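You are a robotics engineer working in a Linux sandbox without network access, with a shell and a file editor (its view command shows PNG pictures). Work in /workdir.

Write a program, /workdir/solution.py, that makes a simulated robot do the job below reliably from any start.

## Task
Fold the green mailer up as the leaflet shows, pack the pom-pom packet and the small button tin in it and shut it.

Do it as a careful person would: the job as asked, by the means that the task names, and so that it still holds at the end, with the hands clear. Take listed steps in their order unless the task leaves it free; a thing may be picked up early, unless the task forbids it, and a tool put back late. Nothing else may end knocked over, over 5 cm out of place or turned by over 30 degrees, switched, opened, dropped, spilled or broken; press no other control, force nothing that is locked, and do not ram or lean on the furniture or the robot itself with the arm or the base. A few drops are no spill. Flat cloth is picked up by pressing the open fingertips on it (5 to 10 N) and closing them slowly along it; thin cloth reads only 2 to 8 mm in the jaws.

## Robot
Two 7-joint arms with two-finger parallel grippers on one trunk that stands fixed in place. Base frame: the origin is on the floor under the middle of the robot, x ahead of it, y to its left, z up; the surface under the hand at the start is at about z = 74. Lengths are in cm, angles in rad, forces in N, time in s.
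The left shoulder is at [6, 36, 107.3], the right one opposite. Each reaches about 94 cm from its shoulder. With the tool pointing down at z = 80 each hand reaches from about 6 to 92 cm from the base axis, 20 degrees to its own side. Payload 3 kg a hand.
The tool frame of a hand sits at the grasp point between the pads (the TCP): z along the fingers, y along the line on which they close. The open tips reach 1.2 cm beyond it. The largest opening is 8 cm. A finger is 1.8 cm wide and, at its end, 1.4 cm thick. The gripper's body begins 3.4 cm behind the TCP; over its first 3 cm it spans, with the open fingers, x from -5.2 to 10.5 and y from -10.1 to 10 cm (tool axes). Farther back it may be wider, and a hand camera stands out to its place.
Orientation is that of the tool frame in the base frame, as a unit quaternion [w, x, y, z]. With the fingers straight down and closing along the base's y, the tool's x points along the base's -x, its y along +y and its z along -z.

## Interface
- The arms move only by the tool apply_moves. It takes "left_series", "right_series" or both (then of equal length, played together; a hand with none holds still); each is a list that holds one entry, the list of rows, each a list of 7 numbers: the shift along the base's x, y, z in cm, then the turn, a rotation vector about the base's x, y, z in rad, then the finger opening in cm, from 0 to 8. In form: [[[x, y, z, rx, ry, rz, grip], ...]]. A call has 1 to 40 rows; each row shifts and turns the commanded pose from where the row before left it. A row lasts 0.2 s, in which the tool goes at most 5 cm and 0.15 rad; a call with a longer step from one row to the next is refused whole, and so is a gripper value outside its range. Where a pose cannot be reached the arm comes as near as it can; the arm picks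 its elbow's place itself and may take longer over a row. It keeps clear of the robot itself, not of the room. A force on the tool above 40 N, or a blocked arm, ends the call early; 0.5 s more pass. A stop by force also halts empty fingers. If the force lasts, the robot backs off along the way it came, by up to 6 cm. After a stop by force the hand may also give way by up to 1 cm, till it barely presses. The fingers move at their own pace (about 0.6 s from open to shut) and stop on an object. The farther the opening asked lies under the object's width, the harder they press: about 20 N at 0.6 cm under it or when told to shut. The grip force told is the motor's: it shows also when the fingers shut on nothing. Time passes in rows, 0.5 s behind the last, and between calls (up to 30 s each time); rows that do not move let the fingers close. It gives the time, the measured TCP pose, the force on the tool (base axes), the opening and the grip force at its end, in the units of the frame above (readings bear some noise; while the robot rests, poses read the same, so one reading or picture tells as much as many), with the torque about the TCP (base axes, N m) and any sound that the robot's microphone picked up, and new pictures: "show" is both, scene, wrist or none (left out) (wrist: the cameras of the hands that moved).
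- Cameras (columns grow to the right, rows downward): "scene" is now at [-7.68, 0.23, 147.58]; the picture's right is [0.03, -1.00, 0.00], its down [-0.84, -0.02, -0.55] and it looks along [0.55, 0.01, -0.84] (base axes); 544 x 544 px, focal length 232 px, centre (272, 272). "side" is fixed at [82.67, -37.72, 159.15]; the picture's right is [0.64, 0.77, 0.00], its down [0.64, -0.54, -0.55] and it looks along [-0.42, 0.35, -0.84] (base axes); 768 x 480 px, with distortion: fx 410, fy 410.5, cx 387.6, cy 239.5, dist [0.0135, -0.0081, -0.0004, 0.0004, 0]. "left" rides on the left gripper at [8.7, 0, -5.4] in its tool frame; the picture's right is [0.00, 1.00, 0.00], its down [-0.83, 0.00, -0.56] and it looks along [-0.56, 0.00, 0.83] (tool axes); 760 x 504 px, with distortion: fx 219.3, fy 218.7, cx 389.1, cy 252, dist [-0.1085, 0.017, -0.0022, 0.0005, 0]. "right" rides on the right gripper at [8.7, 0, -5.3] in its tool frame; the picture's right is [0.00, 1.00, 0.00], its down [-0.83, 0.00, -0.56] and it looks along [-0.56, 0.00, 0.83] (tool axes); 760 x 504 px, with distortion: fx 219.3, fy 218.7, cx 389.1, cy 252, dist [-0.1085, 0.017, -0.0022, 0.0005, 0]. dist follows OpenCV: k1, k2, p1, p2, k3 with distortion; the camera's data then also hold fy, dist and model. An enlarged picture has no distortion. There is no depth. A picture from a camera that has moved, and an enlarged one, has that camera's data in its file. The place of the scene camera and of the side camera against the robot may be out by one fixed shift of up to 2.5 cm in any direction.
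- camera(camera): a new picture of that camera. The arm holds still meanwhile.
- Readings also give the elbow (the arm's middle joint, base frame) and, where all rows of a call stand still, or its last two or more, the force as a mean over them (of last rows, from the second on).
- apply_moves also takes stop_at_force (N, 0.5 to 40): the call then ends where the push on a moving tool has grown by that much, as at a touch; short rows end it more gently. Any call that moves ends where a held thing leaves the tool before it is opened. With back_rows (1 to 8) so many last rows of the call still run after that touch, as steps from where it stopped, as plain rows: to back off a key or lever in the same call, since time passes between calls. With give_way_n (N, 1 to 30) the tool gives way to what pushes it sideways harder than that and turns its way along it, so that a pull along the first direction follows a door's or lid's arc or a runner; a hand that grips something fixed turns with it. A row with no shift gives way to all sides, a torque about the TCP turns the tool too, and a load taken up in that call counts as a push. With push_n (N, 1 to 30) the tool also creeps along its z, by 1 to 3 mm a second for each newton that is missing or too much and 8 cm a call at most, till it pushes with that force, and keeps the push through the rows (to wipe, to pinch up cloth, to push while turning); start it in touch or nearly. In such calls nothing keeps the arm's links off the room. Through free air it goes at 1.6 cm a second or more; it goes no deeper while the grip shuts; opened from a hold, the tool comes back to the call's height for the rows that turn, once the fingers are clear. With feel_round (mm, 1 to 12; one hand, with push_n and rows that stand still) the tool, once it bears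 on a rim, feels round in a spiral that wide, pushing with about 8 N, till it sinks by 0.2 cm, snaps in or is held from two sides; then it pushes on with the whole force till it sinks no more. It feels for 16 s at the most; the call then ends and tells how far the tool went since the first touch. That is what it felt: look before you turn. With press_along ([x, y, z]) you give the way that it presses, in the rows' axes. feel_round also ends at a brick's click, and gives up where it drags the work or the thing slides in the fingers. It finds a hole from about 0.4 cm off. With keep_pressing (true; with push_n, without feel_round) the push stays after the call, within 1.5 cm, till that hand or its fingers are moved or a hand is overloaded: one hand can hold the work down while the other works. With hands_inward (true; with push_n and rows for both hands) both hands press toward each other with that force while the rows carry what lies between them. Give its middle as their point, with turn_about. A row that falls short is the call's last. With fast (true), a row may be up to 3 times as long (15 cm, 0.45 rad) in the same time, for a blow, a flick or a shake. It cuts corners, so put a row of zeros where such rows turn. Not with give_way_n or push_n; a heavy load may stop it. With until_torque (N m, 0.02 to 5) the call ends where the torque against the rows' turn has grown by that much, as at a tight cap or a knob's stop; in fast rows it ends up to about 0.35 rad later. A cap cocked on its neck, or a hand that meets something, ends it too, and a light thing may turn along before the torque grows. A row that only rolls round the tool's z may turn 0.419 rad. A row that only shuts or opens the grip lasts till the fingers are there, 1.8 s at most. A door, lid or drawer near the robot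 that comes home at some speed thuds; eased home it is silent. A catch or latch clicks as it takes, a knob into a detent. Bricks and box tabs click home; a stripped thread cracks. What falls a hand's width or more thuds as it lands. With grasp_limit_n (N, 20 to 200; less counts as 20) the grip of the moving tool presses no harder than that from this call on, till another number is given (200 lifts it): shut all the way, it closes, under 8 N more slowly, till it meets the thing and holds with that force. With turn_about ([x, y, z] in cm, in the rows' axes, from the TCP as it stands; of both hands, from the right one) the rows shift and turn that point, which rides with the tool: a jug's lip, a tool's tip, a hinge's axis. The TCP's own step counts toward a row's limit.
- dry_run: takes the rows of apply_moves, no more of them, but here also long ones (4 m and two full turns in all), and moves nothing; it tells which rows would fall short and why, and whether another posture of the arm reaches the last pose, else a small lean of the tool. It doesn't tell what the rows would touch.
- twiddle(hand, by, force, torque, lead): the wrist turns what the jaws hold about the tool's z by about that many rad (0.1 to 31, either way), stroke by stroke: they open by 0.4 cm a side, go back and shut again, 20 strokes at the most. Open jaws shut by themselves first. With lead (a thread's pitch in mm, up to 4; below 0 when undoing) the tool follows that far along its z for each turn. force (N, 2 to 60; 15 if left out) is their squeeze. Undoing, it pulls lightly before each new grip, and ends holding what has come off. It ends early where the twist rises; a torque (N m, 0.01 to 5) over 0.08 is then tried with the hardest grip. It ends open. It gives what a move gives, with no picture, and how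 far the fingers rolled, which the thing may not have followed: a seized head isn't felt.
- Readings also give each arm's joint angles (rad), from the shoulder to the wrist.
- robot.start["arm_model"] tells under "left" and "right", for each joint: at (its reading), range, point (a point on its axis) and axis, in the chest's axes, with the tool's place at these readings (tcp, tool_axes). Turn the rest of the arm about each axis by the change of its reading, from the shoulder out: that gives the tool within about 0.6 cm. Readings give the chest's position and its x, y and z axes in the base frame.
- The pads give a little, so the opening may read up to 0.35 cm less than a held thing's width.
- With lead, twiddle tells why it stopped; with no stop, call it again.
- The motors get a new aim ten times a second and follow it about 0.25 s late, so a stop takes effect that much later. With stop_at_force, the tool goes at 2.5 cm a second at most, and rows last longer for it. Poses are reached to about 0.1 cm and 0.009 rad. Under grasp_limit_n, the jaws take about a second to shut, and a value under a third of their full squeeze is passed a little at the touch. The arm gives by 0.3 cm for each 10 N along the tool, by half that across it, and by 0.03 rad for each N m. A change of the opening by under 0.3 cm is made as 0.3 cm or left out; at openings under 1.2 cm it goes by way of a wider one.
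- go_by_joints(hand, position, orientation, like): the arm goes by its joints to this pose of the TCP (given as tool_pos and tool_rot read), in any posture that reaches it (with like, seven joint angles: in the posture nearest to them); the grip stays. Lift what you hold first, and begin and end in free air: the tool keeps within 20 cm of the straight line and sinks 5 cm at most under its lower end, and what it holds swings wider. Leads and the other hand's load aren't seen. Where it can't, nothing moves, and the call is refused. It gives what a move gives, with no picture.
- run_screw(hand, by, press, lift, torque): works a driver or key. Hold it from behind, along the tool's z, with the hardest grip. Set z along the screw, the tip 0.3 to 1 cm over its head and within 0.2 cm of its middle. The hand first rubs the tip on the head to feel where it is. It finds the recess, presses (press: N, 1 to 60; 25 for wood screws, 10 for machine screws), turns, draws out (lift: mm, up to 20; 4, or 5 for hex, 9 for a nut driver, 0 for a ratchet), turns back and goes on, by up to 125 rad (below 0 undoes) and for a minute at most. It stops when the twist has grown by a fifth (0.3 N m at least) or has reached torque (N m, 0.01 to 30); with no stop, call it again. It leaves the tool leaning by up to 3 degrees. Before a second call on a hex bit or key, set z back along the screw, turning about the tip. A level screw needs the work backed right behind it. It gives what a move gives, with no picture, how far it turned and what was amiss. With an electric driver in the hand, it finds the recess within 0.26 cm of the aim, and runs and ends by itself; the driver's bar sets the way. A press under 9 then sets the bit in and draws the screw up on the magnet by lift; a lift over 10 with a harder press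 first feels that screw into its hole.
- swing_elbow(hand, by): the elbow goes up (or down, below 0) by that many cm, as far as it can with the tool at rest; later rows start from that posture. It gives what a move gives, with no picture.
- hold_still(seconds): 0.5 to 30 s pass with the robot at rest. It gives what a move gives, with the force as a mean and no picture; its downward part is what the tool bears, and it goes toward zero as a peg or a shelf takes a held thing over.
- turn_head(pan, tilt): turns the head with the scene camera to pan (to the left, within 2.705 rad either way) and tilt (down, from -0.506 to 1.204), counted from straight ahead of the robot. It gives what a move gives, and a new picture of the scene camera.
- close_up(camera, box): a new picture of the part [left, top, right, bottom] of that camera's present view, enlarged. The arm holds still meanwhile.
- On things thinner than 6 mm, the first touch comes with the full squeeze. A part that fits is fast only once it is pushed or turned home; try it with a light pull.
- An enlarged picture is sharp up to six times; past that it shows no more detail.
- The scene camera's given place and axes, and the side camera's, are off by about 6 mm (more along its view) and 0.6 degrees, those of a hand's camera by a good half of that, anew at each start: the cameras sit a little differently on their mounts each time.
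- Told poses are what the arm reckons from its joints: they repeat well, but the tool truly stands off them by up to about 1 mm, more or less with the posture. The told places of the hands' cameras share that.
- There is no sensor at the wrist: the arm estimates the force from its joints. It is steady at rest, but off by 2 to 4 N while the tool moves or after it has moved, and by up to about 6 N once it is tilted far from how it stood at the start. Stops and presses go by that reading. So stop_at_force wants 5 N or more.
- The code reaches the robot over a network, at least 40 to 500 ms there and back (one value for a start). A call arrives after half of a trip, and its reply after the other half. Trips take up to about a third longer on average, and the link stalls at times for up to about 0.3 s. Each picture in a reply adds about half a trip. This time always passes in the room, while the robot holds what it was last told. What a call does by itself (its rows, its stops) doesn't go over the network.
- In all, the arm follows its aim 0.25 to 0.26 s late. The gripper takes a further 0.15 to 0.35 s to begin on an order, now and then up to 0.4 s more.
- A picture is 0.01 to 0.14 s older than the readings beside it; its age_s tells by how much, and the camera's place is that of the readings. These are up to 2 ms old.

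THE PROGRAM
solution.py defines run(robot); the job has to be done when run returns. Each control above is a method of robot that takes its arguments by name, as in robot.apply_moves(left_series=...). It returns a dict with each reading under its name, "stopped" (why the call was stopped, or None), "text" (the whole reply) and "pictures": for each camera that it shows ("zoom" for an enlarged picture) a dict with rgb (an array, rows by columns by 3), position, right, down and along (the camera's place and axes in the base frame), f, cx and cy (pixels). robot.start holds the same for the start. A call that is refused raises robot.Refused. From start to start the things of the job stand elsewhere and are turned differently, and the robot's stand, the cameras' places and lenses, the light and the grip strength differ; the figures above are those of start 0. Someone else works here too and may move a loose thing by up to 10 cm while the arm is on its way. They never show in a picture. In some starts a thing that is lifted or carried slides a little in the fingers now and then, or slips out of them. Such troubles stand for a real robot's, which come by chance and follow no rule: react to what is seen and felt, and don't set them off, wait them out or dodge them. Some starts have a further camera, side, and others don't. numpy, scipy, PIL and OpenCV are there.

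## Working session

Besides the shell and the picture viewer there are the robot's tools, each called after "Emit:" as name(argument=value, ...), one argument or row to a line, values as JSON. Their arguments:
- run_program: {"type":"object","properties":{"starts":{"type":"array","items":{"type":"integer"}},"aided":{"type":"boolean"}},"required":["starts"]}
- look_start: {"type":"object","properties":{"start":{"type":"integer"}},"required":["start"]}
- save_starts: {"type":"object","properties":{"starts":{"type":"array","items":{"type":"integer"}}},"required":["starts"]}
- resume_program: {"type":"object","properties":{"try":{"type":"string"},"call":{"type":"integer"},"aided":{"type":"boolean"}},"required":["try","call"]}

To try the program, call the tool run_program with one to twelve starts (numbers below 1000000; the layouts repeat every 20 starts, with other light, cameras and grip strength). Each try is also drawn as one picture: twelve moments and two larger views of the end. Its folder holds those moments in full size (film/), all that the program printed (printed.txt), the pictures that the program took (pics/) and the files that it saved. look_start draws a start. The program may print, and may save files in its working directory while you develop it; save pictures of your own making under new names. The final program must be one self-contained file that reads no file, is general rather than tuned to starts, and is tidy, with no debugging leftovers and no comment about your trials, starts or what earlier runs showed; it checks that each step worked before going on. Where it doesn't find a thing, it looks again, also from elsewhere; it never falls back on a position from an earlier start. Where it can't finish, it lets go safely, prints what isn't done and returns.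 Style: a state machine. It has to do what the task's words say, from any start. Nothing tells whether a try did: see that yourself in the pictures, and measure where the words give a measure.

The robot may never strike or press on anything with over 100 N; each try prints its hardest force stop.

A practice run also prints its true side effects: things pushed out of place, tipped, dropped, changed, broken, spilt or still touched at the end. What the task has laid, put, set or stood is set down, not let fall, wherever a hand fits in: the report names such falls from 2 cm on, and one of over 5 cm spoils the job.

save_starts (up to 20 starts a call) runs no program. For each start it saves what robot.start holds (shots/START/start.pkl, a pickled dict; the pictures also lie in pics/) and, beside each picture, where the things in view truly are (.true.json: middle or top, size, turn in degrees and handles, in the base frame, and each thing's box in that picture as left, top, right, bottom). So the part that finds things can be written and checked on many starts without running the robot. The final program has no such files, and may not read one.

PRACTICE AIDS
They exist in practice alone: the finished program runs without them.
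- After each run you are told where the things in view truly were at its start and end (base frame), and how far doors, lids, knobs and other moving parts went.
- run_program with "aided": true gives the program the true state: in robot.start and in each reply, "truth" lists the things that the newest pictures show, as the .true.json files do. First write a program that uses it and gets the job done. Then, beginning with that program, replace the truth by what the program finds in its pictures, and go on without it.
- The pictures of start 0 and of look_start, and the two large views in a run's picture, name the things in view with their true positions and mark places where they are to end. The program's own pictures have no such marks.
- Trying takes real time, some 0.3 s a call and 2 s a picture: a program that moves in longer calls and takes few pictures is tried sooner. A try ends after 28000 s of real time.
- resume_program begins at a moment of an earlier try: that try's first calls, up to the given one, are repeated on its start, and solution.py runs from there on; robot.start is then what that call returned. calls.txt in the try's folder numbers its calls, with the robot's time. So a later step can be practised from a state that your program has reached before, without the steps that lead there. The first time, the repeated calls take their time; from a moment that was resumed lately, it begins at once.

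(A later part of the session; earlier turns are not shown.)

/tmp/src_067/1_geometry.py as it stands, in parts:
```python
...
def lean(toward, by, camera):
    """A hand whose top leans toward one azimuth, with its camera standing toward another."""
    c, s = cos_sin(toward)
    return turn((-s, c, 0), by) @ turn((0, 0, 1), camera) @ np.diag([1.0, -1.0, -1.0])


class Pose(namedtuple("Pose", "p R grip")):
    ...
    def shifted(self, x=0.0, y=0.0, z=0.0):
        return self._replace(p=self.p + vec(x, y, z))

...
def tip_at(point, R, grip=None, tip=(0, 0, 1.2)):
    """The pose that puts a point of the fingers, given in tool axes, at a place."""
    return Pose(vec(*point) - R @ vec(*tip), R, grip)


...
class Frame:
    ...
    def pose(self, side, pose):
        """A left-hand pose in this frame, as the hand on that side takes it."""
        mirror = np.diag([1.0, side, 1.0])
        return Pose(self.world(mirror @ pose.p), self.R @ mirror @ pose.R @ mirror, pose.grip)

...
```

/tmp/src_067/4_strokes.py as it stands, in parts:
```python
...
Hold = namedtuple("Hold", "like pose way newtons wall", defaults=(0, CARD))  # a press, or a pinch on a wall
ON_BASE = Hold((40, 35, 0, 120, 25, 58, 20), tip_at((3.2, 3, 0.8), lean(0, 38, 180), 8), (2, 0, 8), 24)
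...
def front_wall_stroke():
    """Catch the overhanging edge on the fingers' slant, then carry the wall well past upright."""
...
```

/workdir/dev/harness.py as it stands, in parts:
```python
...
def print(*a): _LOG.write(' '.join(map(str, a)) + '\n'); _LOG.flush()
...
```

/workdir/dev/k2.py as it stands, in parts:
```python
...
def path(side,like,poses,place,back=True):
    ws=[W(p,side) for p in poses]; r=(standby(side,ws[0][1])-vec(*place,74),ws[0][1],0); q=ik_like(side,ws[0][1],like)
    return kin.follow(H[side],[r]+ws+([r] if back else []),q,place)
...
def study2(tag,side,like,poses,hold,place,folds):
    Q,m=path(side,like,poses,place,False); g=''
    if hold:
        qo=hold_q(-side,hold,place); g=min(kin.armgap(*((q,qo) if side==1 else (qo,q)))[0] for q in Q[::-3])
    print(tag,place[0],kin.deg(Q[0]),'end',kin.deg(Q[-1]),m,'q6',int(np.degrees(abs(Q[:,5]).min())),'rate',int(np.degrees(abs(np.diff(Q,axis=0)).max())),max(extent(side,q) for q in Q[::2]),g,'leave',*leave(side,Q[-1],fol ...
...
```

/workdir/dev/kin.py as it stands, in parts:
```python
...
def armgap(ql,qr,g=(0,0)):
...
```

```bash
cd /workdir; cat src/5_pushing.py src/6_cell.py
```

```text
# ---------------------------------------------------------------- pushing the flat blank

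Table = namedtuple("Table", "z edge far")
Push = namedtuple("Push", "track normal result")
GYRATION = 13.3  # how far from its centre the blank's friction acts
FINGERS = 1.45  # half the width of the shut fingertips


def flat(points):
    """Places on the table as complex numbers."""
    return np.asarray(points)[..., 0] + 1j * np.asarray(points)[..., 1]


def straight_edges():
    """Where a fingertip fits against the blank's outline: places from its centre, and inward normals."""
    outlines = [np.float32(panel.corners[:, :2]) for panel in PANELS.values()]

    def on_card(z):
        return any(cv2.pointPolygonTest(outline, (z.real, z.imag), False) >= 0 for outline in outlines)

    rim = [(p, n) for points, normals in RIMS.values() for p, n in zip(flat(points), flat(normals))]
    fit = [(p, n) for p, n in rim if all(on_card(p + n * complex(-0.2, aside)) for aside in (-1.6, 1.6))
           and not any(on_card(p + n * complex(out, aside)) for out in (0.4, 2, 4.5) for aside in (-2, 0, 2))]
    places, normals = np.array(fit[::3]).T
    return places - flat(CENTRE), -normals


class PushPlanner:
    """Searches for pushes of one finger that bring the blank square to the table's near edge.

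    A push in a fixed direction of the blank moves it along an arc. States are the place of the
    blank's centre and its heading, both as complex numbers.
    """

    def __init__(self, table):
        self.table = table
        places, normals = straight_edges()
        place, normal, skew, length = np.broadcast_arrays(
            places[:, None, None], normals[:, None, None], np.radians([-9, 0, 9])[:, None], vec(1.5, 3, 5, 8, 12, 17))
        force = normal * np.exp(1j * skew)
        rate = (np.conj(place) * force).imag / GYRATION ** 2 + 1e-9
        travel = length / abs(force + 1j * rate * place)
        keep = abs(rate * travel) < np.radians(48)
        self.place, self.normal, self.length = place[keep], normal[keep], length[keep]
        self.pivot, self.angle = (1j * force / rate)[keep], (rate * travel)[keep]
        corners = np.vstack([panel.corners for panel in PANELS.values()])
        self.hull = flat(cv2.convexHull(np.float32(corners[:, :2]))[:, 0]) - flat(CENTRE)

    def distance(self, centre, heading):
        """How far a state is from those in which the front wall overhangs."""
        base, yaw = centre - flat(CENTRE) * heading, abs(np.angle(heading))
        ahead = np.maximum(abs(base.real - self.table.edge - 8.6) - 0.6, 0)
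        return np.sqrt(ahead ** 2 + np.maximum(abs(base.imag) - 4, 0) ** 2 + (GYRATION * np.maximum(yaw - 0.1, 0)) ** 2)

    def trespass(self, centre, heading, things):
        """By how much the blank comes too near the edge, the back of the table or other things."""
        hull = centre[:, None] + heading[:, None] * self.hull
        worst = np.maximum.reduce([self.table.edge + 7 - centre.real, hull.real.max(1) - self.table.far + 2,
                                   abs(hull.imag).max(1) - 40])
        for thing in things:
            worst = np.maximum(worst, 6.5 - abs(hull - thing).min(1))
        return np.maximum(worst, 0)

    def carried(self, points, share):
        return self.pivot + (points - self.pivot) * np.exp(1j * self.angle * share)

    def successors(self, centre, heading):
        finger = self.place - FINGERS * self.normal
        track = centre[:, None] + heading[:, None] * np.array(
            [finger - self.normal, self.carried(finger, 0.5), self.carried(finger, 1)])[:, None]
        free = ((track.real > self.table.edge + 2.5) & (track.real < min(self.table.far - 11.5, 74))
                & (abs(track.imag) < 33)).all(0)
        state, push = np.nonzero(free)
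        return (state, push, centre[state] + heading[state] * self.carried(0, 1)[push],
                heading[state] * np.exp(1j * self.angle[push]))

    def plan(self, mailer, things):
        """The first push of the best series, or None if none gains anything."""
        centre, heading = np.array([flat(mailer.world(CENTRE))]), np.exp(1j * np.radians([mailer.yaw]))
        start = centre[0], heading[0]
        first, spent, best = None, np.zeros(1), (4 * self.distance(*start) + 20, None)
        for _ in range(10):
            allowed = self.trespass(centre, heading, things)
            state, push, centre, heading = self.successors(centre, heading)
            first, spent = push if first is None else first[state], spent[state] + 5 + 0.3 * self.length[push]
            left = self.distance(centre, heading)
            order = np.argsort(spent + 2 * left)
            order = order[self.trespass(centre[order], heading[order], things) <= allowed[state[order]]]
            cell = np.round(centre[order] / 1.5) + 1000 * np.round(np.angle(heading[order]) / 0.1)
            order = order[np.sort(np.unique(cell, return_index=True)[1])[:80]]
            if not len(order):
                break
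            centre, heading, first, spent, left = (a[order] for a in (centre, heading, first, spent, left))
            cost = spent + 4 * left + 6 * (left > 0)
            best = min(best, (cost.min(), first[cost.argmin()]), key=lambda option: option[0])
            if spent.min() + 5 > best[0]:
                break
        return None if best[1] is None else self.describe(best[1], mailer, *start)

    def describe(self, push, mailer, centre, heading):
        finger = self.place - FINGERS * self.normal
        track = [(finger - 1.2 * self.normal)[push]] + [self.carried(finger, s)[push] for s in np.linspace(0, 1, 7)]
        base = centre + heading * self.carried(-flat(CENTRE), 1)[push]
        result = replace(mailer, x=base.real, y=base.imag, yaw=wrap(mailer.yaw + np.degrees(self.angle[push])))
        normal = np.degrees(np.angle(heading * self.normal[push]) + self.angle[push] / 2)
        return Push([(z.real, z.imag) for z in centre + heading * np.array(track)], normal, result)

# ---------------------------------------------------------------- looking and holding

class Workplace:
    """What is known of the table and the mailer, and the ways to look at it and to hold it."""

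    def __init__(self, robot):
        self.robot, self.arms = robot, Arms(robot)
        self.table = Table(z=74.0, edge=None, far=None)
        self.mailer = self.scene = None
        self.mounts = {"scene": None, "left": None, "right": None}
        self.holds = {LEFT: None, RIGHT: None}

    def view(self, camera):
        self.arms.wait(0.5)
        return View(self.robot.camera(camera=camera)["pictures"][camera], self.mounts[camera])

    def zoom(self, point, reach):
        """The head's enlarged view of what lies within reach of a point."""
        scene = View(self.scene, self.mounts["scene"])
        half = min(reach / scene.pixel_size(point), min(scene.centre))
        u, v = np.clip(scene.project(point), half, vec(*scene.rgb.shape[1::-1]) - half)
        reply = self.robot.close_up(camera="scene", box=[int(u - half), int(v - half), int(u + half), int(v + half)])
        return View(reply["pictures"]["zoom"], self.mounts["scene"])

    def look(self, *creases, expected=None):
        """Find the mailer again, and how far the given creases are folded."""
        guess = expected or self.mailer
        for reach, yaws in ((32, None), (45, range(-30, 31, 5)), (70, range(-180, 180, 5))):
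            view = self.zoom(guess.world((5, 0, 4)), reach)
            start = guess if yaws is None else match_coarsely(view, guess, guess.yaw + np.array(yaws))
            found, _, share = fit_edges([view.picture], start, creases, self.mounts["scene"])
            if share > 0.6:
                self.mailer = found
                return view
        raise Trouble("the mailer isn't seen as it should look")

    def in_place(self):
        """Whether what the hands leave to be seen of the mailer agrees with where it was."""
        view = self.zoom(self.mailer.world((5, 0, 4)), 32)
        return find_edges(view, self.mailer, 0.6 / view.pixel_size(self.mailer.world(CENTRE)))[3] > 0.6

    def ready(self, side, R, like, grip=None):
        """Stand by at that side of the table, with the hand so turned and the arm in a posture."""
        pose, now = Pose(vec(48, 27 * side, self.table.z + 38) + 14 * R[:, 2], R, grip), self.arms.aim[side]
        if np.linalg.norm(pose.p - now.p) > 0.5 or np.linalg.norm(rotvec(R @ now.R.T)) > 0.03:
            self.arms.swing(side, pose, like)
        if grip is not None and grip != now.grip:
            self.arms.open(side, grip)

    def rest(self, side, grip=None):
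        self.ready(side, DOWN, UPRIGHT, grip)

    def move(self, side, *path, **options):
        """Move through poses that are given for the left hand in the mailer's frame."""
        return self.arms.move(side, *(self.mailer.pose(side, pose) for pose in path), **options)

    def play(self, side, stroke):
        if stroke.like:
            first = self.mailer.pose(side, stroke.legs[0].poses[0])
            self.rest(side)
            self.ready(side, first.R, stroke.like, first.grip)
        for leg in stroke.legs:
            try:
                self.move(side, *leg.poses, speed=leg.speed, spin=leg.spin)
            except Dropped:
                if len(leg.poses) > 1:
                    raise
                self.move(side, *leg.poses, speed=leg.speed, spin=leg.spin)
            if leg.dwell:
                self.arms.wait(leg.dwell)

    def hold(self, side, hold):
        """Take a hold on the mailer, unless the hand has it already."""
        if self.holds[side] is hold:
            return
        self.let_go(side)
        for _ in range(3):
            self.rest(side)
            self.ready(side, self.mailer.pose(side, hold.pose).R, hold.like, hold.pose.grip)
            self.move(side, hold.pose.shifted(*hold.way).shifted(z=3))
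            if self.in_place():
                break
            self.rest(side)
            self.look()
        self.holds[side] = hold
        if hold.newtons:
            self.move(side, hold.pose.shifted(*hold.way), hold.pose.shifted(z=2))
            self.arms.press(side, self.mailer.pose(side, hold.pose), hold.newtons)
            return
        sag = 0 if hold is SIDE_PINCH else -0.45
        self.move(side, hold.pose.shifted(*hold.way).shifted(sag), hold.pose.shifted(sag), speed=2)
        self.move(side, hold.pose.shifted(sag / 3).opened(hold.wall + 0.9))
        self.move(side, hold.pose.opened(0), grasp_limit_n=200)
        if abs(self.arms.read(side, "opening") - hold.wall) > 0.25:
            raise Trouble("the fingers didn't close on the wall")

    def let_go(self, side):
        hold, self.holds[side] = self.holds[side], None
        if hold is None:
            return
        if hold.newtons:
            self.arms.move(side, self.arms.pose(side).shifted(z=0.6).opened(None), speed=0.4)
        else:
            self.arms.open(side, 3)
        way = self.mailer.R @ (vec(*hold.way) * (1, side, 1))
        self.arms.move(side, self.arms.aim[side].shifted(*way))
        self.rest(side)

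    def let_go_all(self):
        for side in HAND:
            self.let_go(side)

    def drag(self, side, x):
        """Slide the mailer by its front wall to the middle of the table, square to the robot."""
        self.hold(side, HANDLE)
        start = self.mailer
        way = [replace(start, x=start.x + (x - start.x) * t, y=start.y * (1 - t), yaw=start.yaw * (1 - t))
               for t in np.linspace(0, 1, 9)]
        grasp = HANDLE.pose.opened(None)
        self.arms.move(side, *(place.pose(side, grasp).shifted(z=0.2) for place in way), way[-1].pose(side, grasp),
                       speed=1.5, spin=0.08)
        self.look(expected=way[-1])
```

```bash
cd /workdir; cat src/7_job.py
```

```text
# ---------------------------------------------------------------- the job

class Job(Workplace):
    """The state machine. Each state is a method that does one step and checks it."""

    def states(self):
        return [
            ("find the mailer", self.survey),
            ("make room for the blank", self.make_room),
            ("square the blank to the table's edge", self.square_blank),
            ("make room for the hands", self.make_room),
            ("raise the front wall", self.raise_front_wall),
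            ("loosen the back wall", self.loosen_back_wall),
            ("raise the back wall", self.raise_back_wall),
            ("bring the mailer within easy reach", self.centre_mailer),
            *[(f"turn in the {HAND[side]} {end} ear", partial(self.turn_in_ear, side, end))
              for side in (RIGHT, LEFT) for end in ("back", "front")],
            *[(f"{verb} the {HAND[side]} side wall", partial(step, side))
              for side in (RIGHT, LEFT) for verb, step in (("raise", self.raise_side), ("lock", self.lock_side))],
            *[(f"pack the {item.name}", partial(self.pack, item)) for item in (PACKET, TIN)],
            *[(f"fold the {HAND[side]} wing", partial(self.fold_wing, side)) for side in (RIGHT, LEFT)],
            ("fold the tuck flap", self.fold_flap),
            ("shut the lid", self.shut_lid)]

    # ---- finding things

    def survey(self):
        """Find the blank and the table, and learn from them how the cameras sit."""
        for side in HAND:
            self.arms.move(side, Pose(vec(48, 32 * side, self.table.z + 30), DOWN, 8))
        self.scene = self.robot.turn_head(pan=0.0, tilt=0.97)["pictures"]["scene"]
        blank = match_coarsely(View(self.scene), Mailer(50, 0, self.table.z, 0), range(-180, 180, 5))
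        middle, pictures = blank.world(CENTRE), []
        for camera, slant, reach in ((180, 0, 6), (90, 18, -2), (0, 0, 7)):
            place = middle + vec(reach, 0, 26) @ turn((0, 0, 1), camera)
            self.arms.move(RIGHT, Pose(place, lean(180 - camera, slant, -camera), None), speed=4)
            pictures.append(self.view("right").picture)
        self.rest(RIGHT)
        sights = [match_coarsely(View(picture), blank, blank.yaw + np.arange(-6, 7, 3)) for picture in pictures]
        blank, self.mounts["right"], share = fit_edges(pictures, sights[1], loose_mount=HAND_MOUNT)
        if share < 0.75:
            raise Trouble("the hand's camera doesn't see a flat blank")
        self.mounts["scene"] = None
        view = self.zoom(blank.world(CENTRE), 34)
        seen = match_coarsely(view, blank, blank.yaw + np.arange(-3, 4, 3))
        shift = np.r_[view.axes @ vec(blank.x - seen.x, blank.y - seen.y, 0), 0, 0, 0]
        _, self.mounts["scene"], share = fit_edges([view.picture], blank, (), shift, HEAD_MOUNT, move=False)
        edge = find_table_edge(View(pictures[-1], self.mounts["right"]), blank)
        if share < 0.75 or np.linalg.norm(self.mounts["scene"][:3]) > 5.5 or edge is None:
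            raise Trouble("the cameras don't agree")
        self.mailer = blank
        self.table = Table(self.table.z, edge, find_far_limit(View(self.scene, self.mounts["scene"]), blank, edge))

    def locate(self, item):
        """Where the item lies on the table, by the head's camera."""
        for y, reach in ((20 * item.side, 40), (0, 75)):
            view = self.zoom(vec(self.table.edge + 22, y, self.table.z), reach)
            place = find_item(view, item, self.table.z, self.table.edge)
            if place:
                return place
        raise Trouble(f"the {item.name} isn't seen")

    # ---- moving the things to pack

    def pick(self, item, slant):
        """Grasp the item with the hand leaning toward the robot by an angle, and lift it a little."""
        side, place = item.side, self.locate(item)
        place = replace(place, yaw=(place.yaw + 95) % 180 - 95 if item is PACKET else 0)
        self.rest(side, item.width + 2.6)
        for height in (13, 5, 5, 5):
            aimed_at = place
            self.arms.move(side, *(place.pose(LEFT, item_grasp(0, 0, z, slant)) for z in (13, height)), speed=4)
            place = find_item(self.view(HAND[side]), item, place.z, self.table.edge, near=place)
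            if place is None:
                raise Trouble(f"the {item.name} isn't under the hand")
            place = replace(place, yaw=aimed_at.yaw + (wrap(2 * (place.yaw - aimed_at.yaw)) / 2 if item is PACKET else 0))
            if height < 13 and place.off(aimed_at) < 1.2:
                break
        self.arms.move(side, place.pose(LEFT, item_grasp(0, 0, 3.2, slant)))
        if self.arms.move(side, place.pose(LEFT, item_grasp(0, 0, GRASP_HEIGHT, slant)), speed=0.4, stop_at_force=8):
            raise Trouble(f"a finger came down on the {item.name}")
        self.arms.open(side, 0, grasp_limit_n=20)
        self.arms.move(side, self.arms.aim[side].shifted(z=0.8), speed=0.5)
        if abs(self.arms.read(side, "opening") - item.width) > 0.5:
            raise Trouble(f"the {item.name} isn't in the fingers")

    def set_down(self, item, pose):
        """Lower the item toward a pose till something bears it or the hand, and let go."""
        self.arms.move(item.side, pose, speed=0.2, stop_at_force=6)
        self.arms.move(item.side, self.arms.pose(item.side).shifted(z=0.1).opened(item.width + 0.8))
        self.arms.wait(0.5)
        self.arms.move(item.side, self.arms.aim[item.side].shifted(-1, 0, 9), grasp_limit_n=200)
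        self.rest(item.side)

    def make_room(self):
        """Move the things to pack out of the way of the blank and of the hands."""
        def in_the_way(x, y):
            return abs(y) < 32.5 or x < (self.work_x() + 4.5 if abs(y) < 38 else 47)

        self.things = []
        for item in (PACKET, TIN):
            place, y = self.locate(item), 33.5 * item.side
            card = flat(self.mailer.world(np.vstack([points for points, _ in RIMS.values()])))
            free = [x for x in np.arange(self.table.edge + 7, min(self.table.far - 8, 70))
                    if not in_the_way(x, y) and abs(card - complex(x, y)).min() > 7]
            if in_the_way(place.x, place.y) and free:
                spot = Frame(min(free, key=lambda x: abs(x - place.x)), y, self.table.z, 55 if item is PACKET else 0)
                self.pick(item, -18)
                put = spot.pose(LEFT, item_grasp(0, 0, GRASP_HEIGHT, -18))
                self.arms.move(item.side, put.shifted(z=0.8), speed=1.5, spin=0.1)
                self.set_down(item, put)
                place = self.locate(item)
            self.things.append(complex(place.x, place.y))

    def pack(self, item):
        side = item.side
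        self.let_go_all()
        self.look()
        self.pick(item, GRASP_SLANT)
        x, y = item.spot
        self.arms.move(side, self.arms.aim[side].shifted(z=9))
        self.arms.move(side, *(self.mailer.pose(LEFT, item_grasp(*point)) for point in ((-4, 14 * side, 11), (x - 1, y, 10))))
        held = find_item(self.view(HAND[side]), item, self.table.z + 10 - GRASP_HEIGHT, self.table.edge)
        if held is None:
            raise Trouble(f"the {item.name} isn't seen in the fingers")
        x -= np.clip(self.mailer.local((held.x, held.y, 0))[0] - (x - 1), -1.5, 1.5)
        print("   held", self.mailer.local((held.x, held.y, 0))[:2], held.yaw)
        self.arms.move(side, *(self.mailer.pose(LEFT, item_grasp(x, y, z)) for z in (9, 3.4)), speed=1)
        self.set_down(item, self.mailer.pose(LEFT, item_grasp(x, y, 1.5)))

    # ---- folding the tray

    def square_blank(self):
        planner = PushPlanner(self.table)
        for _ in range(24):
            self.look()
            if planner.distance(flat(self.mailer.world(CENTRE)), np.exp(1j * np.radians(self.mailer.yaw))) < 0.8:
                return
            push = planner.plan(self.mailer, self.things)
            if push is None:
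                break
            self.push(push)
        raise Trouble("the blank can't be pushed to the table's edge")

    def push(self, push):
        side = LEFT if np.mean(push.track, 0)[1] > 0 else RIGHT
        R = lean(0, 0, side * ((side * push.normal + 60) % 180 + 30))
        track = [tip_at((x, y, self.table.z), R, 0) for x, y in push.track]
        self.rest(side, 0)
        self.arms.move(side, track[0].shifted(z=14), track[0].shifted(z=3), speed=4)
        self.arms.move(side, track[0].shifted(z=0.7), speed=1)
        self.arms.hover(side, 0.13)
        height = self.arms.aim[side].p[2] - track[0].p[2]
        self.arms.move(side, *(pose.shifted(z=height) for pose in track[1:]), speed=0.5, stop_at_force=9)
        away = -0.8 * vec(*cos_sin(push.normal), 0)
        self.arms.move(side, self.arms.aim[side].shifted(*away).shifted(z=0.4), speed=0.5)
        self.arms.move(side, self.arms.aim[side].shifted(z=12), speed=4)
        self.rest(side)
        self.look(expected=push.result)

    def raise_front_wall(self):
        self.hold(LEFT, ON_BASE)
        self.play(RIGHT, front_wall_stroke())
        self.let_go(LEFT)
        self.rest(RIGHT)
        self.look(expected=self.mailer.folded({"front": 82}))

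    def loosen_back_wall(self):
        """Lift the base against the back wall, so that the lid stands off the table afterward."""
        self.drag(RIGHT, max(min(self.table.far - 32, 49), self.table.edge + 6.5))
        self.hold(RIGHT, LEVER)
        self.hold(LEFT, ON_BACK)
        self.move(RIGHT, *map(lever_pose, range(0, 66, 5)), speed=1)
        self.arms.wait(5)
        self.move(RIGHT, *map(lever_pose, range(60, 34, -5)), speed=1)
        self.let_go(LEFT)
        self.move(RIGHT, *map(lever_pose, range(30, -1, -5)), speed=1)
        self.look("back", expected=self.mailer.folded({"back": 25}))

    def raise_back_wall(self):
        self.hold(LEFT, ON_SIDE)
        self.let_go(RIGHT)
        self.look("back")
        self.play(RIGHT, back_wall_stroke(self.mailer.folds["back"]))
        self.rest(RIGHT)
        self.look("back", expected=self.mailer.folded({"back": 80}))

    def work_x(self):
        """Where the base has to be for the arms to get at all its sides."""
        return max(min(self.table.far - 17, 52), self.table.edge + 9)

    def centre_mailer(self):
        self.let_go(LEFT)
        self.drag(RIGHT, self.work_x())
        self.let_go(RIGHT)

    def turn_in_ear(self, side, end):
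        self.let_go(side)
        self.hold(-side, ON_SIDE)
        self.play(side, back_ear_stroke() if end == "back" else front_ear_stroke())
        self.rest(side)
        self.look(expected=self.mailer.folded({f"{HAND[side]} {end} ear": 88}))

    def raise_side(self, side):
        """Lift the mailer by its front wall, hook a fingertip under the side and swing it up."""
        self.let_go(side)
        self.hold(-side, FRONT_PINCH)
        if side == RIGHT:
            self.play(side, back_wall_nudge())
        grasp, put = self.arms.aim[-side], partial(self.mailer.pose, side)
        self.play(side, Stroke((0, 25, 20, 135, 75, 40, -55), [Leg([side_hook(-4.2, 24.5, 6)])]))
        self.arms.move_both({side: [put(side_hook(-4.2, 24, 1.15))], -side: [grasp.shifted(z=3 if side == RIGHT else 2.2)]}, 1)
        self.move(side, side_hook(-4.2, 21.6, 1.15), speed=0.4)
        self.arms.move_both({side: [put(side_hook(-4.2, 21.4, 1.3)), put(side_arc(15))],
                             -side: [grasp.shifted(z=0.3), grasp.shifted(z=-0.2)]}, 0.4)
        self.play(side, Stroke(None, [Leg([*map(side_arc, range(20, 91, 5))], 0.8, dwell=4),
                                      Leg([*map(side_arc, range(85, 44, -10)), side_arc(45).shifted(0, 1, 5)], 1.5)]))
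        self.rest(side)
        self.look(expected=self.mailer.folded({f"{HAND[side]} outer": 48}))

    def lock_side(self, side):
        """Roll the inner panel in, squeeze its tabs over their slots and press them in with the palm."""
        self.play(side, roll_stroke())
        self.arms.open(-side, 1.3)
        self.arms.clicks = 0
        def jaws(y, z, grip, roll):
            p = side_jaws(y, z, grip)
            return p._replace(R=turn((1, 0, 0), -roll) @ p.R)
        for i in range(8):
            g = float(self.arms.read(side, "opening")) + 0.5
            y = 9.47 - (g - 0.5) / 2
            self.play(side, Stroke(None, [Leg([jaws(y, 3.75, g, -4)], 0.2)]))
            try:
                self.move(side, jaws(9, 3.9, 0.9, 4), speed=0.1, spin=0.025, grasp_limit_n=60)
            except Dropped:
                self.move(side, jaws(9, 3.9, 0.9, 4), speed=0.1, spin=0.025, grasp_limit_n=60)
            print("grip", self.arms.read(side, "grip_force"))
            if self.arms.read(side, "opening") < 1.0:
                self.play(side, Stroke(None, [Leg([jaws(9, z, 0.9, 0)], 0.1) for z in (3.8, 3.3, 2.9)]))
            if self.arms.clicks >= 2:
                break
        self.play(side, Stroke(None, [Leg([side_jaws(9.2, 4, 3)], 0.3), Leg([side_jaws(9.2, 13, 3).shifted(-1)])]))
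        self.rest(side)
        self.let_go(-side)
        name = HAND[side]
        self.look(expected=self.mailer.folded({f"{name} outer": 90, f"{name} top": 85, f"{name} inner": 95, "front": 88, "back": 88}))

    # ---- shutting the lid

    def fold_wing(self, side):
        self.let_go(side)
        self.hold(-side, SIDE_PINCH)
        self.play(side, wing_stroke())
        self.rest(side)
        self.look("lid", expected=self.mailer.folded({f"{HAND[side]} wing": 90}))

    def fold_flap(self):
        self.play(LEFT, flap_stroke(self.mailer.folds["lid"] + self.mailer.folds["back"] - 90))
        self.rest(LEFT)
        self.look("lid", expected=self.mailer.folded({"lid": -20, "flap": 60}))

    def shut_lid(self):
        self.hold(RIGHT, ON_RIM)
        self.play(LEFT, closing_stroke())
        self.rest(LEFT)
        self.let_go(RIGHT)
        self.look(expected=self.mailer.folded({"lid": 90, "flap": 90}))


def run(robot):
    job = Job(robot)
    for name, state in job.states():
        state()
```

```bash
cd /workdir; ls dev; cat dev/build.sh; cat dev/harness.py; cat dev/brief.sh dev/logs.sh
```

```text
best.py
brief.sh
build.sh
crop.py
dp.py
ev.py
geo.py
harness.py
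k2.py
kin.py
lib.py
lk.sh
lock_dbg.py
log.sh
logs.sh
mk.sh
model.py
opt.py
py
sheet.py
snaps.py
steps.py
steps_proven.py
#!/bin/bash
# dev/build.sh [final | RUN:STATE] ['python settings']
cd /workdir; cat src/[1-9]*.py > solution.py
if [ "$1" != final ]; then
  cat dev/harness.py >> solution.py
  if [ -n "$1" ] && [ "$1" != - ]; then f=$(ls runs/${1%:*}*/state_${1#*:}_*.txt | sort -V | head -1); echo "STATE='$(cat $f)'" >> solution.py; echo $f; fi
  echo "$2" >> solution.py
fi
python3 -m py_compile solution.py


# ======================= dev harness (not part of the final program)
import pickle as _pk, base64 as _b64, traceback as _tb, time as _time, builtins as _bi
np.set_printoptions(precision=2, suppress=True, linewidth=200)
_LOG = open('log.txt', 'w')
def print(*a): _LOG.write(' '.join(map(str, a)) + '\n'); _LOG.flush()
_SH = {'left lid wing':'Lw','right lid wing':'Rw','tuck flap':'flap','lid':'lid','back wall':'back','front wall':'front','left back ear':'Lbe','right back ear':'Rbe','left front ear':'Lfe','right front ear':'Rfe','left outer wall':'Lo','right outer wall':'Ro','left wall top':'Lt','right wall top':'Rt','left inner wall':'Li','right inner wall':'Ri'}
class _Proxy:
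    def __init__(s, r, n): s._r = r; s.start = r.start; s.Refused = r.Refused; s.n = n; s.T = {}; s.fresh = {}; s.t = 0; s.maxf = 0; s.margin = (999,); s.pics = 0; s.elb = 0
    def __getattr__(s, k):
        def f(**kw):
            if PEEK and k == 'apply_moves': kw['show'] = 'scene'
            o = getattr(s._r, k)(**kw); s.n += 1; s.t = o.get('time_s', s.t)
            if o.get('truth'): s.fresh = {t['name']: t for t in o['truth']}; s.T.update(s.fresh)
            if o.get('pictures'): s.pic = o['pictures']
            ex = [l for l in o['text'].split('\n') if not l.startswith(('time_s', 'left_', 'right_', 'chest', 'head', 'stops so far', 'hardest press', 'left joints', 'right joints'))]
            if k in ('apply_moves', 'go_by_joints', 'hold_still'):
                if o['stopped'] and 'as was asked' not in o['stopped']: print(f'  #{s.n} STOP', o['stopped'][:110])
                elif ex and not o['stopped']: print(f'  #{s.n} NOTE', ' / '.join(ex)[:200])
                for h in ('left', 'right'):
                    q = np.array(o[h + '_joint angles']); lim = np.array(_MODEL[h]['range']); m = np.degrees(np.minimum(q - lim[:, 0], lim[:, 1] - q))
                    s.margin = min(s.margin, (int(m.min()), h[0] + str(m.argmin() + 1)))
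                    s.elb = max(s.elb, -o['right_elbow'][1])
                    if h + '_series' in kw: s.maxf = max(s.maxf, np.linalg.norm(o[h + '_contact_force']))
                if VERBOSE: print(f'   #{s.n} {k[:5]}', *[f"{h[0]} {np.array(o[h+'_tool_pos'])} F{np.round(o[h+'_contact_force']).astype(int)} g{o[h+'_opening']} q{str(np.degrees(o[h+'_joint angles']).astype(int).tolist()).replace(' ','')} e{o[h+'_elbow'][1]:.0f}" for h in ('left', 'right') if h + '_series' in kw or kw.get('hand') == h], _angles(s) if PEEK and k == 'apply_moves' else '', 'CLICK' if 'heard: click' in o['text'] else '')
            return o
        return f
VERBOSE = False; LOOKS = False; STATE = None; PEEK = False; UNTIL = None; SNAP = True; _MODEL = None
def _angles(P, T=None):
    T = dict(T or P.fresh); m = P.T.get('green mailer')
    for k, e, sg in (('back wall', 'back ear', 1), ('front wall', 'front ear', -1)):
        ax = [np.array(T[n]['axis']) * np.sign(T[n]['axis'][2]) for n in ('green mailer left ' + e, 'green mailer right ' + e) if n in T]
        if ax and 'green mailer ' + k not in T and abs(ax[0][2]) > 0.1 and m:
            c, sn = cos_sin(m['yaw'] + 90); T['green mailer ' + k] = {'now': np.degrees(np.arctan2(ax[0][2], sg * (ax[0][0] * c + ax[0][1] * sn)))}
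    return ' '.join(f"{k}={T['green mailer '+n]['now']:.0f}" for n, k in _SH.items() if 'green mailer ' + n in T and abs(T['green mailer ' + n]['now']) > 1.5)
def _cmp(job):
    P = job.robot; M = job.mailer; m = P.T.get('green mailer')
    o = f'({M.x:.1f},{M.y:.1f},{M.yaw:.1f})' if M else ''
    if m and M: o += f" err({M.x-m['centre'][0]:.1f},{M.y-m['centre'][1]:.1f},{wrap(M.yaw-m['yaw']-90):.1f})" + (f" tilt{m['tilt']}" if m['tilt'] else '')
    return o
_fit = fit_edges
def fit_edges(*a, **k):
    o = _fit(*a, **k); fit_edges.share = o[2]; return o
_look = Workplace.look
def _look2(self, *a, **k):
    try: return _look(self, *a, **k)
    finally:
        if LOOKS or fit_edges.share < 0.6: print(f'    #{self.robot.n} look', _cmp(self), find_edges.last, *[f'{c}~{self.mailer.folds.get(c,0):.0f}' for c in a])
        if SNAP and self.robot.T: _SNAPS.append((self.robot.n, self.robot.pic.get('zoom'), self.mounts['scene'], vars(self.mailer), dict(self.robot.fresh), _CUR[0]))
Workplace.look = _look2
_edges = find_edges
def find_edges(*a, **k):
    o = _edges(*a, **k); find_edges.last = f'q{o[3]:.2f} n{len(o[1])}'; return o
_inpl = Workplace.in_place
def _inpl2(self):
    o = _inpl(self)
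    if LOOKS or not o: print(f'    #{self.robot.n} in_place', o, find_edges.last, _cmp(self))
    return o
Workplace.in_place = _inpl2
_SNAPS = []; _CUR = ['']
_states = Job.states
def _enc(v):
    if isinstance(v, (Frame,)): return ('@', type(v).__name__, vars(v))
    if isinstance(v, Hold): return ('@', 'G', [k for k, g in globals().items() if g is v][0])
    if isinstance(v, (Pose, Table)): return ('@', type(v).__name__, v._asdict())
    if isinstance(v, dict): return {k: (np.zeros((544, 544, 3), np.uint8) if k == 'rgb' else _enc(x)) for k, x in v.items()}
    return v
def _dec(v):
    if isinstance(v, tuple) and v[:1] == ('@',): return globals()[v[2]] if v[1] == 'G' else globals()[v[1]](**v[2])
    if isinstance(v, dict): return {k: _dec(x) for k, x in v.items()}
    return v
def _states2(self):
    import zlib
    S = _states(self); out = []
    for i, (name, f) in enumerate(S):
        def g(i=i, name=name, f=f):
            P = self.robot; _CUR[0] = name; n0 = P.n; P.maxf = 0; P.elb = 0; P.margin = (999,)
            if i < _FIRST[0]: return
            _FIRST[0] = 0
            d = {k: v for k, v in vars(self).items() if k not in ('robot', 'arms')}
            open(f'state_{i}_{n0}.txt', 'w').write(_b64.b64encode(zlib.compress(_pk.dumps((i, n0, _enc(d), _enc(self.arms.aim), _MODEL)))).decode())
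            if UNTIL is not None and i > UNTIL: raise SystemExit
            try: return f()
            except Exception as e:
                print('  !!', type(e).__name__, str(e)[:120], *[f'{t.name}:{t.lineno}' for t in _tb.extract_tb(e.__traceback__)[1:]][-4:]); raise
            finally: print(f'{i} [{n0}] {name[:26]} t={P.t:.0f} F{P.maxf:.0f} e{P.elb:.0f} m{P.margin[0]}{"".join(P.margin[1:])}', _cmp(self), _angles(P), self.table if i == 0 else '')
        out.append((name, g))
    return out
Job.states = _states2
_FIRST = [0]
_init = Workplace.__init__
def _init2(self, robot):
    global _MODEL
    import zlib
    if STATE:
        i, n, d, aim, _MODEL = _pk.loads(zlib.decompress(_b64.b64decode(STATE))); robot.start['arm_model'] = _MODEL
        _init(self, _Proxy(robot, n)); vars(self).update(_dec(d)); self.arms.aim = _dec(aim); _FIRST[0] = i
    else:
        _MODEL = robot.start['arm_model']; _init(self, _Proxy(robot, 0))
Workplace.__init__ = _init2
_run = run
def run(robot):
    try: _run(robot)
    except (SystemExit, Trouble): pass
    except Exception: print(_tb.format_exc()[-900:])
    finally:
        if _SNAPS: _pk.dump(_SNAPS, open('snaps.pkl', 'wb'))
#!/bin/bash
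# only stops, notes, troubles, the state lines that follow them, and the last line
n=${1:-$(ls /workdir/runs | tail -1 | cut -c1-3)}; for d in /workdir/runs/${n}_*; do echo "== $(basename $d)"; grep -v "left the tool\|heard: click, click\|   held" $d/log.txt | sed -E 's/out of reach, approached as far as the arm can/OOR/; s/ \(the readings are from after the stop\)//; s/; the commanded pose.*//; s/np.float64//g; s/([0-9]\.[0-9][0-9])[0-9]+/\1/g; s/stopped in row/row/; s/the force on the tool passed its limit at/LIMIT/; s/\(the readings.*//' | awk '/^[0-9]/{ if(flag) {print; last=""} else last=$0; flag=0; next} {print; flag=1} END{if(last) print last}' | cut -c1-200; done
#!/bin/bash
n=${1:-$(ls /workdir/runs | tail -1 | cut -c1-3)}; for d in /workdir/runs/${n}_*; do echo "== $(basename $d)"; sed -E 's/out of reach, approached as far as the arm can/OOR/; s/ \(the readings are from after the stop\)//; s/; the commanded pose.*//; s/np.float64//g; s/([0-9]\.[0-9][0-9])[0-9]+/\1/g' $d/log.txt | cut -c1-220; done
```

```bash
cd /workdir; cat dev/ev.py; cat dev/lock_dbg.py; grep -h "in_place False" runs/06*/log.txt | head; grep -h "in_place True" runs/06*/log.txt | awk '{print $4}' | sort | uniq -c | head -20; sed -n 1,80p dev/k2.py
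```

```text
from snaps import *
import time
from multiprocessing import Pool
def creases(name):
    w=name.split()
    if name=='raise the front wall': return ['front']
    if name.startswith(('loosen','raise the back','bring')): return ['back','front']
    if name.startswith('turn in'): return ['back','front',' '.join(w[3:])]
    if name.startswith('raise'): return ['back',w[2]+' outer']
    if name.startswith('lock'): return [w[2]+' outer']
    if name.endswith('wing'): return ['lid',w[2]+' wing']
    if name.endswith('flap'): return ['lid','flap']
    if name.startswith('shut'): return ['lid']
def f(a):
    (r,n,pic,mount,M,G,name),prev=a; c=creases(name); t=time.process_time()
    start=replace(M,x=prev.x,y=prev.y,yaw=prev.yaw) if not name.startswith(('bring','loosen')) else M
    F,q=fit_mailer(View(pic,mount),start,c); e=err(F,G)
    return f"{r[-2:]} {n} {name[-16:]:16} q{q:.2f} e({e[0]:.1f},{e[1]:.1f},{e[2]:.1f}) "+' '.join(f"{F.folds[k]:.0f}/{G.folds.get(k,np.nan):.0f}" for k in c)+f" {time.process_time()-t:.1f}s"
L=list(load(sys.argv[1])); J=[(b,a[5]) for a,b in zip(L,L[1:]) if creases(b[6]) and a[0]==b[0]]
O=Pool(4).map(f,J)
for a,b in zip(O[:(len(O)+1)//2],O[(len(O)+1)//2:]+['']): print(f'{a:75}',b)
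UNTIL=13
_ls=Job.lock_side
def ls(self, side):
    o=self.arms.open; r=self.rest
    def o2(*a,**k):
        global VERBOSE,PEEK
        if a[1]==1.3: VERBOSE=PEEK=True
        return o(*a,**k)
    def r2(*a,**k):
        global VERBOSE,PEEK
        VERBOSE=PEEK=False
        return r(*a,**k)
    self.arms.open=o2; self.rest=r2
    _ls(self,side); del self.rest; del self.arms.open
Job.lock_side=ls
_an=_angles
def _angles(P,T=None):
    o=''
    for s in ('right','left'):
        try: a,b,c=[P.T[f'green mailer {s} {n}']['now'] for n in ('outer wall','wall top','inner wall')]
        except KeyError: continue
        if a<60: continue
        r=np.radians([a,a+b,a+b+c]); L=np.array([6.31,0.68,6.42])
        o+=f' {s[0]}:{a},{b},{c} tab y{9.32+L@np.cos(r):.2f} z{0.15+L@np.sin(r):.2f}'
    return o+' '+' '.join(x for x in _an(P).split() if x[:2] in ('ba','fr'))
    #420 in_place False q0.47 n67 (53.3,-1.2,5.4) err(0.7,1.1,-0.6)
    #222 in_place False q0.55 n184 (55.9,-0.1,0.5) err(3.7,0.1,0.5)
      1 q0.65
      1 q0.73
      1 q0.85
      1 q0.91
      2 q0.95
      1 q0.97
      3 q0.98
      1 q0.99
      1 q1.00
import kin, model as mo, glob, numpy as np
exec(''.join(open(f).read() for f in sorted(glob.glob('/workdir/src/[1-5]*.py'))))
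F0=Frame(0,0,0,0); H={1:'left',-1:'right'}
def W(p,side=1): q=F0.pose(side,p); return (q.p,q.R,q.grip or 0)
def standby(side,R): return vec(48,27*side,112)+14*R[:,2]
def ik_like(side,R,like):
    a=kin.ARM[H[side]]; p=standby(side,R); q=np.radians(vec(*like))
    for step in range(120):
        p0,R0,J,_=a.fk(q); e=np.r_[p-p0,rotvec(R@R0.T)*30]
        if np.linalg.norm(e)<0.02: break
        J=J.copy(); J[:,0]*=step>=60
        q=np.clip(q+J.T@np.linalg.solve(J@J.T+np.eye(6),e*min(1,6/np.linalg.norm(e))),a.lim[:,0]+.05,a.lim[:,1]-.05)
    return q
def path(side,like,poses,place,back=True):
    ws=[W(p,side) for p in poses]; r=(standby(side,ws[0][1])-vec(*place,74),ws[0][1],0); q=ik_like(side,ws[0][1],like)
    return kin.follow(H[side],[r]+ws+([r] if back else []),q,place)
def hold_q(side,h,place): return path(side,h.like,[h.pose.shifted(*h.way).shifted(z=3),h.pose],place,False)[0][-1]
def swing(side,q0,q1):
    Q=np.linspace(q0,q1,9); P=np.array([kin.ARM[H[side]].fk(q)[0] for q in Q]); return max(extent(side,q) for q in Q),int(P[:,2].min()-74),int((P[:,1]*side).min())
def study(tag,side,like,poses,hold,place):
    Q,m=path(side,like,poses,place); g=''
    if hold:
        qo=hold_q(-side,hold,place); g=min(kin.armgap(*((q,qo) if side==1 else (qo,q)))[0] for q in Q[::-3])
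    up=ik_like(side,DOWN,UPRIGHT)
    print(tag,place[0],kin.deg(Q[0]),'end',kin.deg(Q[-1]),m,'q6',int(np.degrees(abs(Q[:,5]).min())),'rate',int(np.degrees(abs(np.diff(Q,axis=0)).max())),max(extent(side,q) for q in Q[::2]),'sw',swing(side,up,Q[0]),swing(side,up,Q[-1])[0][0],g)
def allp(s): return [p for l in s.legs for p in l.poses]
def extent(side,q,g=8):
    h=H[side]; C=kin.capsules(h,q); o={k:max(side*c[0][1],side*c[1][1])+c[2] for k,c in C.items()}
    p,R=kin.ARM[h].fk(q)[:2]
    for k,(c,hf,Rb) in mo.hand(g).items():
        if k in('body2','cam','grip'): o[k]=side*(p+R@c)[1]+np.abs((R@Rb)[1])@hf
    k=max(o,key=o.get); return round(float(o[k]),1),k
def leave(side,q0,folds,place,hold=None):
    up=ik_like(side,DOWN,UPRIGHT); C=mo.card(folds); best=(99,); g=(99,)
    qo=hold_q(-side,hold,place) if hold else None
    for i,q in enumerate(np.linspace(q0,up,12)):
        p,R=kin.ARM[H[side]].fk(q)[:2]; d=mo.clear((p-vec(*place,74),R,6),C); k=min(d,key=d.get); best=min(best,(round(float(d[k]),1),k,i))
        if hold: g=min(g,kin.armgap(*((q,qo) if side==1 else (qo,q)))[0])
    return best,swing(side,q0,up)[0][0],g[0]
def study2(tag,side,like,poses,hold,place,folds):
    Q,m=path(side,like,poses,place,False); g=''
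    if hold:
        qo=hold_q(-side,hold,place); g=min(kin.armgap(*((q,qo) if side==1 else (qo,q)))[0] for q in Q[::-3])
    print(tag,place[0],kin.deg(Q[0]),'end',kin.deg(Q[-1]),m,'q6',int(np.degrees(abs(Q[:,5]).min())),'rate',int(np.degrees(abs(np.diff(Q,axis=0)).max())),max(extent(side,q) for q in Q[::2]),g,'leave',*leave(side,Q[-1],folds,place,hold))
WALLS=dict(front=85,back=88); EARS=dict(WALLS,Lfe=90,Rfe=90,Lbe=90,Rbe=90); TRAY=dict(EARS,Lo=90,Ro=90,Lt=85,Rt=85,Li=95,Ri=95); WINGS=dict(TRAY,Lw=90,Rw=90)
```

```bash
cd /workdir; cat > /tmp/a.py <<'E'
from k2 import *
for ln in (78,85,90):
  for like in ((0, 25, 15, 130, 90, 80, 15),):
    h=Hold(like, tip_at((0, 9.15, 6.6), lean(90, ln, -90), 8, (-0.9, 0, 1)), (0, 5, 4), 16)
    for place in ((44,0),(48,0),(52,0),(52,-2)):
        study2(f'rim{ln}',-1,h.like,[h.pose.shifted(*h.way).shifted(z=3),h.pose],None,place,WINGS)
s=front_wall_stroke(); st=s.legs[1].poses[0].shifted(1.3,0,0.4)
for place in ((31,0),(31,4),(31,-4),(32.5,0),(37,0),(46,0)):
    for tag,ap in (('old',s.legs[0].poses),('new',[st.shifted(12,0,16),st.shifted(-1.5,0,8),st.shifted(-1.5,0,3)])):
        Q,m=path(-1,s.like,ap,place,False)
        Ql,ml=path(1,ON_BASE.like,[ON_BASE.pose.shifted(*ON_BASE.way).shifted(z=3),ON_BASE.pose],place,False)
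        g=min(kin.armgap(q,Q[-1])[0] for q in Ql[::-2])
        Q2,m2=path(-1,s.like,ap+[p for l in s.legs[1:] for p in l.poses],place,False)
        g2=min(kin.armgap(Ql[-1],q)[0] for q in Q2[len(Q):][::-3])
        g3=min(kin.armgap(Ql[-1],q)[0] for q in Q[::-3])
        print(place,tag,m,m2,'holder comes',g,'stroke',g2,'approach with holder',g3)
E
dev/py /tmp/a.py | cat
```

```text
rim78 44 [0,-11,6,144,86,78,47] end [3,29,8,141,98,72,9] (25, 4, 0.0) q6 72 rate 3 (46.4, 'elb')  leave (-0.1, ('tip-', 'Rt'), 0) 45.2 99
rim78 48 [0,-11,6,144,86,78,47] end [3,32,8,135,96,72,13] (28, 4, 0.0) q6 72 rate 3 (46.5, 'elb')  leave (-0.1, ('tip-', 'Rt'), 0) 45.2 99
rim78 52 [0,-11,6,144,86,78,47] end [3,35,7,128,94,72,17] (29, 4, 0.0) q6 71 rate 3 (46.6, 'elb')  leave (-0.1, ('tip-', 'Rt'), 0) 45.2 99
rim78 52 [0,-11,6,144,86,78,47] end [1,35,6,129,91,73,17] (29, 4, 0.0) q6 73 rate 3 (47.2, 'elb')  leave (-0.1, ('tip-', 'Rt'), 0) 45.6 99
rim85 44 [0,-10,4,145,90,84,46] end [3,34,6,139,97,81,7] (25, 4, 0.0) q6 80 rate 3 (47.0, 'elb')  leave (-0.0, ('tip-', 'Rt'), 0) 45.3 99
rim85 48 [0,-10,4,145,90,84,46] end [2,36,6,133,95,80,11] (28, 4, 0.0) q6 80 rate 3 (47.1, 'elb')  leave (-0.0, ('tip-', 'Rt'), 0) 45.3 99
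rim85 52 [0,-10,4,145,90,84,46] end [2,39,6,126,94,80,15] (29, 4, 0.0) q6 80 rate 3 (47.1, 'elb')  leave (-0.0, ('tip-', 'Rt'), 0) 45.4 99
rim85 52 [0,-10,4,145,90,84,46] end [1,39,5,127,92,81,15] (29, 4, 0.0) q6 81 rate 3 (47.8, 'elb')  leave (-0.0, ('tip-', 'Rt'), 0) 46.0 99
rim90 44 [0,-9,4,145,93,88,45] end [2,37,5,138,96,86,5] (26, 4, 0.0) q6 86 rate 3 (47.3, 'elb')  leave (-0.6, ('grip', 'table'), 0) 45.4 99
rim90 48 [0,-9,4,145,93,88,45] end [2,39,5,131,95,86,9] (28, 4, 0.0) q6 85 rate 3 (47.3, 'elb')  leave (-0.6, ('grip', 'table'), 0) 45.4 99
rim90 52 [0,-9,4,145,93,88,45] end [2,42,5,125,95,86,13] (29, 4, 0.0) q6 85 rate 3 (47.4, 'elb')  leave (-0.6, ('grip', 'table'), 0) 45.5 99
rim90 52 [0,-9,4,145,93,88,45] end [1,42,4,125,93,87,13] (29, 4, 0.0) q6 86 rate 3 (47.9, 'elb')  leave (-0.6, ('grip', 'table'), 0) 46.2 99
(31, 0) old (1, 4, 0.0) (1, 4, 0.0) holder comes (9.8, ('slim', 'fore')) stroke (2.0, ('cam', 'w7')) approach with holder (-1.2, ('disc', 'body2'))
(31, 0) new (12, 4, 0.0) (12, 4, 0.0) holder comes (10.7, ('w7', 'cam')) stroke (2.0, ('cam', 'w7')) approach with holder (-4.1, ('disc', 'body2'))
(31, 4) old (5, 4, 0.0) (5, 4, 0.0) holder comes (10.5, ('slim', 'fore')) stroke (2.0, ('cam', 'w7')) approach with holder (0.2, ('disc', 'body2'))
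(31, 4) new (14, 4, 0.0) (14, 4, 0.0) holder comes (10.7, ('w7', 'cam')) stroke (2.0, ('cam', 'w7')) approach with holder (-3.7, ('disc', 'body2'))
(31, -4) old (0, 4, 2.4) (0, 4, 2.4) holder comes (10.7, ('w7', 'cam')) stroke (2.0, ('cam', 'w7')) approach with holder (-2.5, ('disc', 'body2'))
(31, -4) new (7, 4, 0.0) (7, 4, 0.0) holder comes (10.6, ('slim', 'fore')) stroke (2.0, ('cam', 'w7')) approach with holder (-4.5, ('disc', 'body2'))
(32.5, 0) old (2, 4, 0.0) (2, 4, 0.0) holder comes (10.4, ('slim', 'fore')) stroke (2.0, ('cam', 'w7')) approach with holder (-0.7, ('disc', 'body2'))
(32.5, 0) new (13, 4, 0.0) (13, 4, 0.0) holder comes (10.7, ('w7', 'cam')) stroke (2.0, ('cam', 'w7')) approach with holder (-3.8, ('disc', 'body2'))
(37, 0) old (7, 4, 0.0) (7, 4, 0.0) holder comes (10.7, ('w7', 'cam')) stroke (2.0, ('cam', 'w7')) approach with holder (0.8, ('disc', 'body2'))
(37, 0) new (17, 4, 0.0) (17, 4, 0.0) holder comes (10.7, ('w7', 'cam')) stroke (2.0, ('cam', 'w7')) approach with holder (-3.4, ('disc', 'cam'))
(46, 0) old (15, 4, 0.0) (15, 4, 0.0) holder comes (10.7, ('w7', 'cam')) stroke (2.0, ('cam', 'w7')) approach with holder (4.4, ('slim', 'body2'))
(46, 0) new (21, 4, 0.0) (21, 4, 0.0) holder comes (10.7, ('w7', 'cam')) stroke (2.0, ('cam', 'w7')) approach with holder (-2.8, ('disc', 'cam'))
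```

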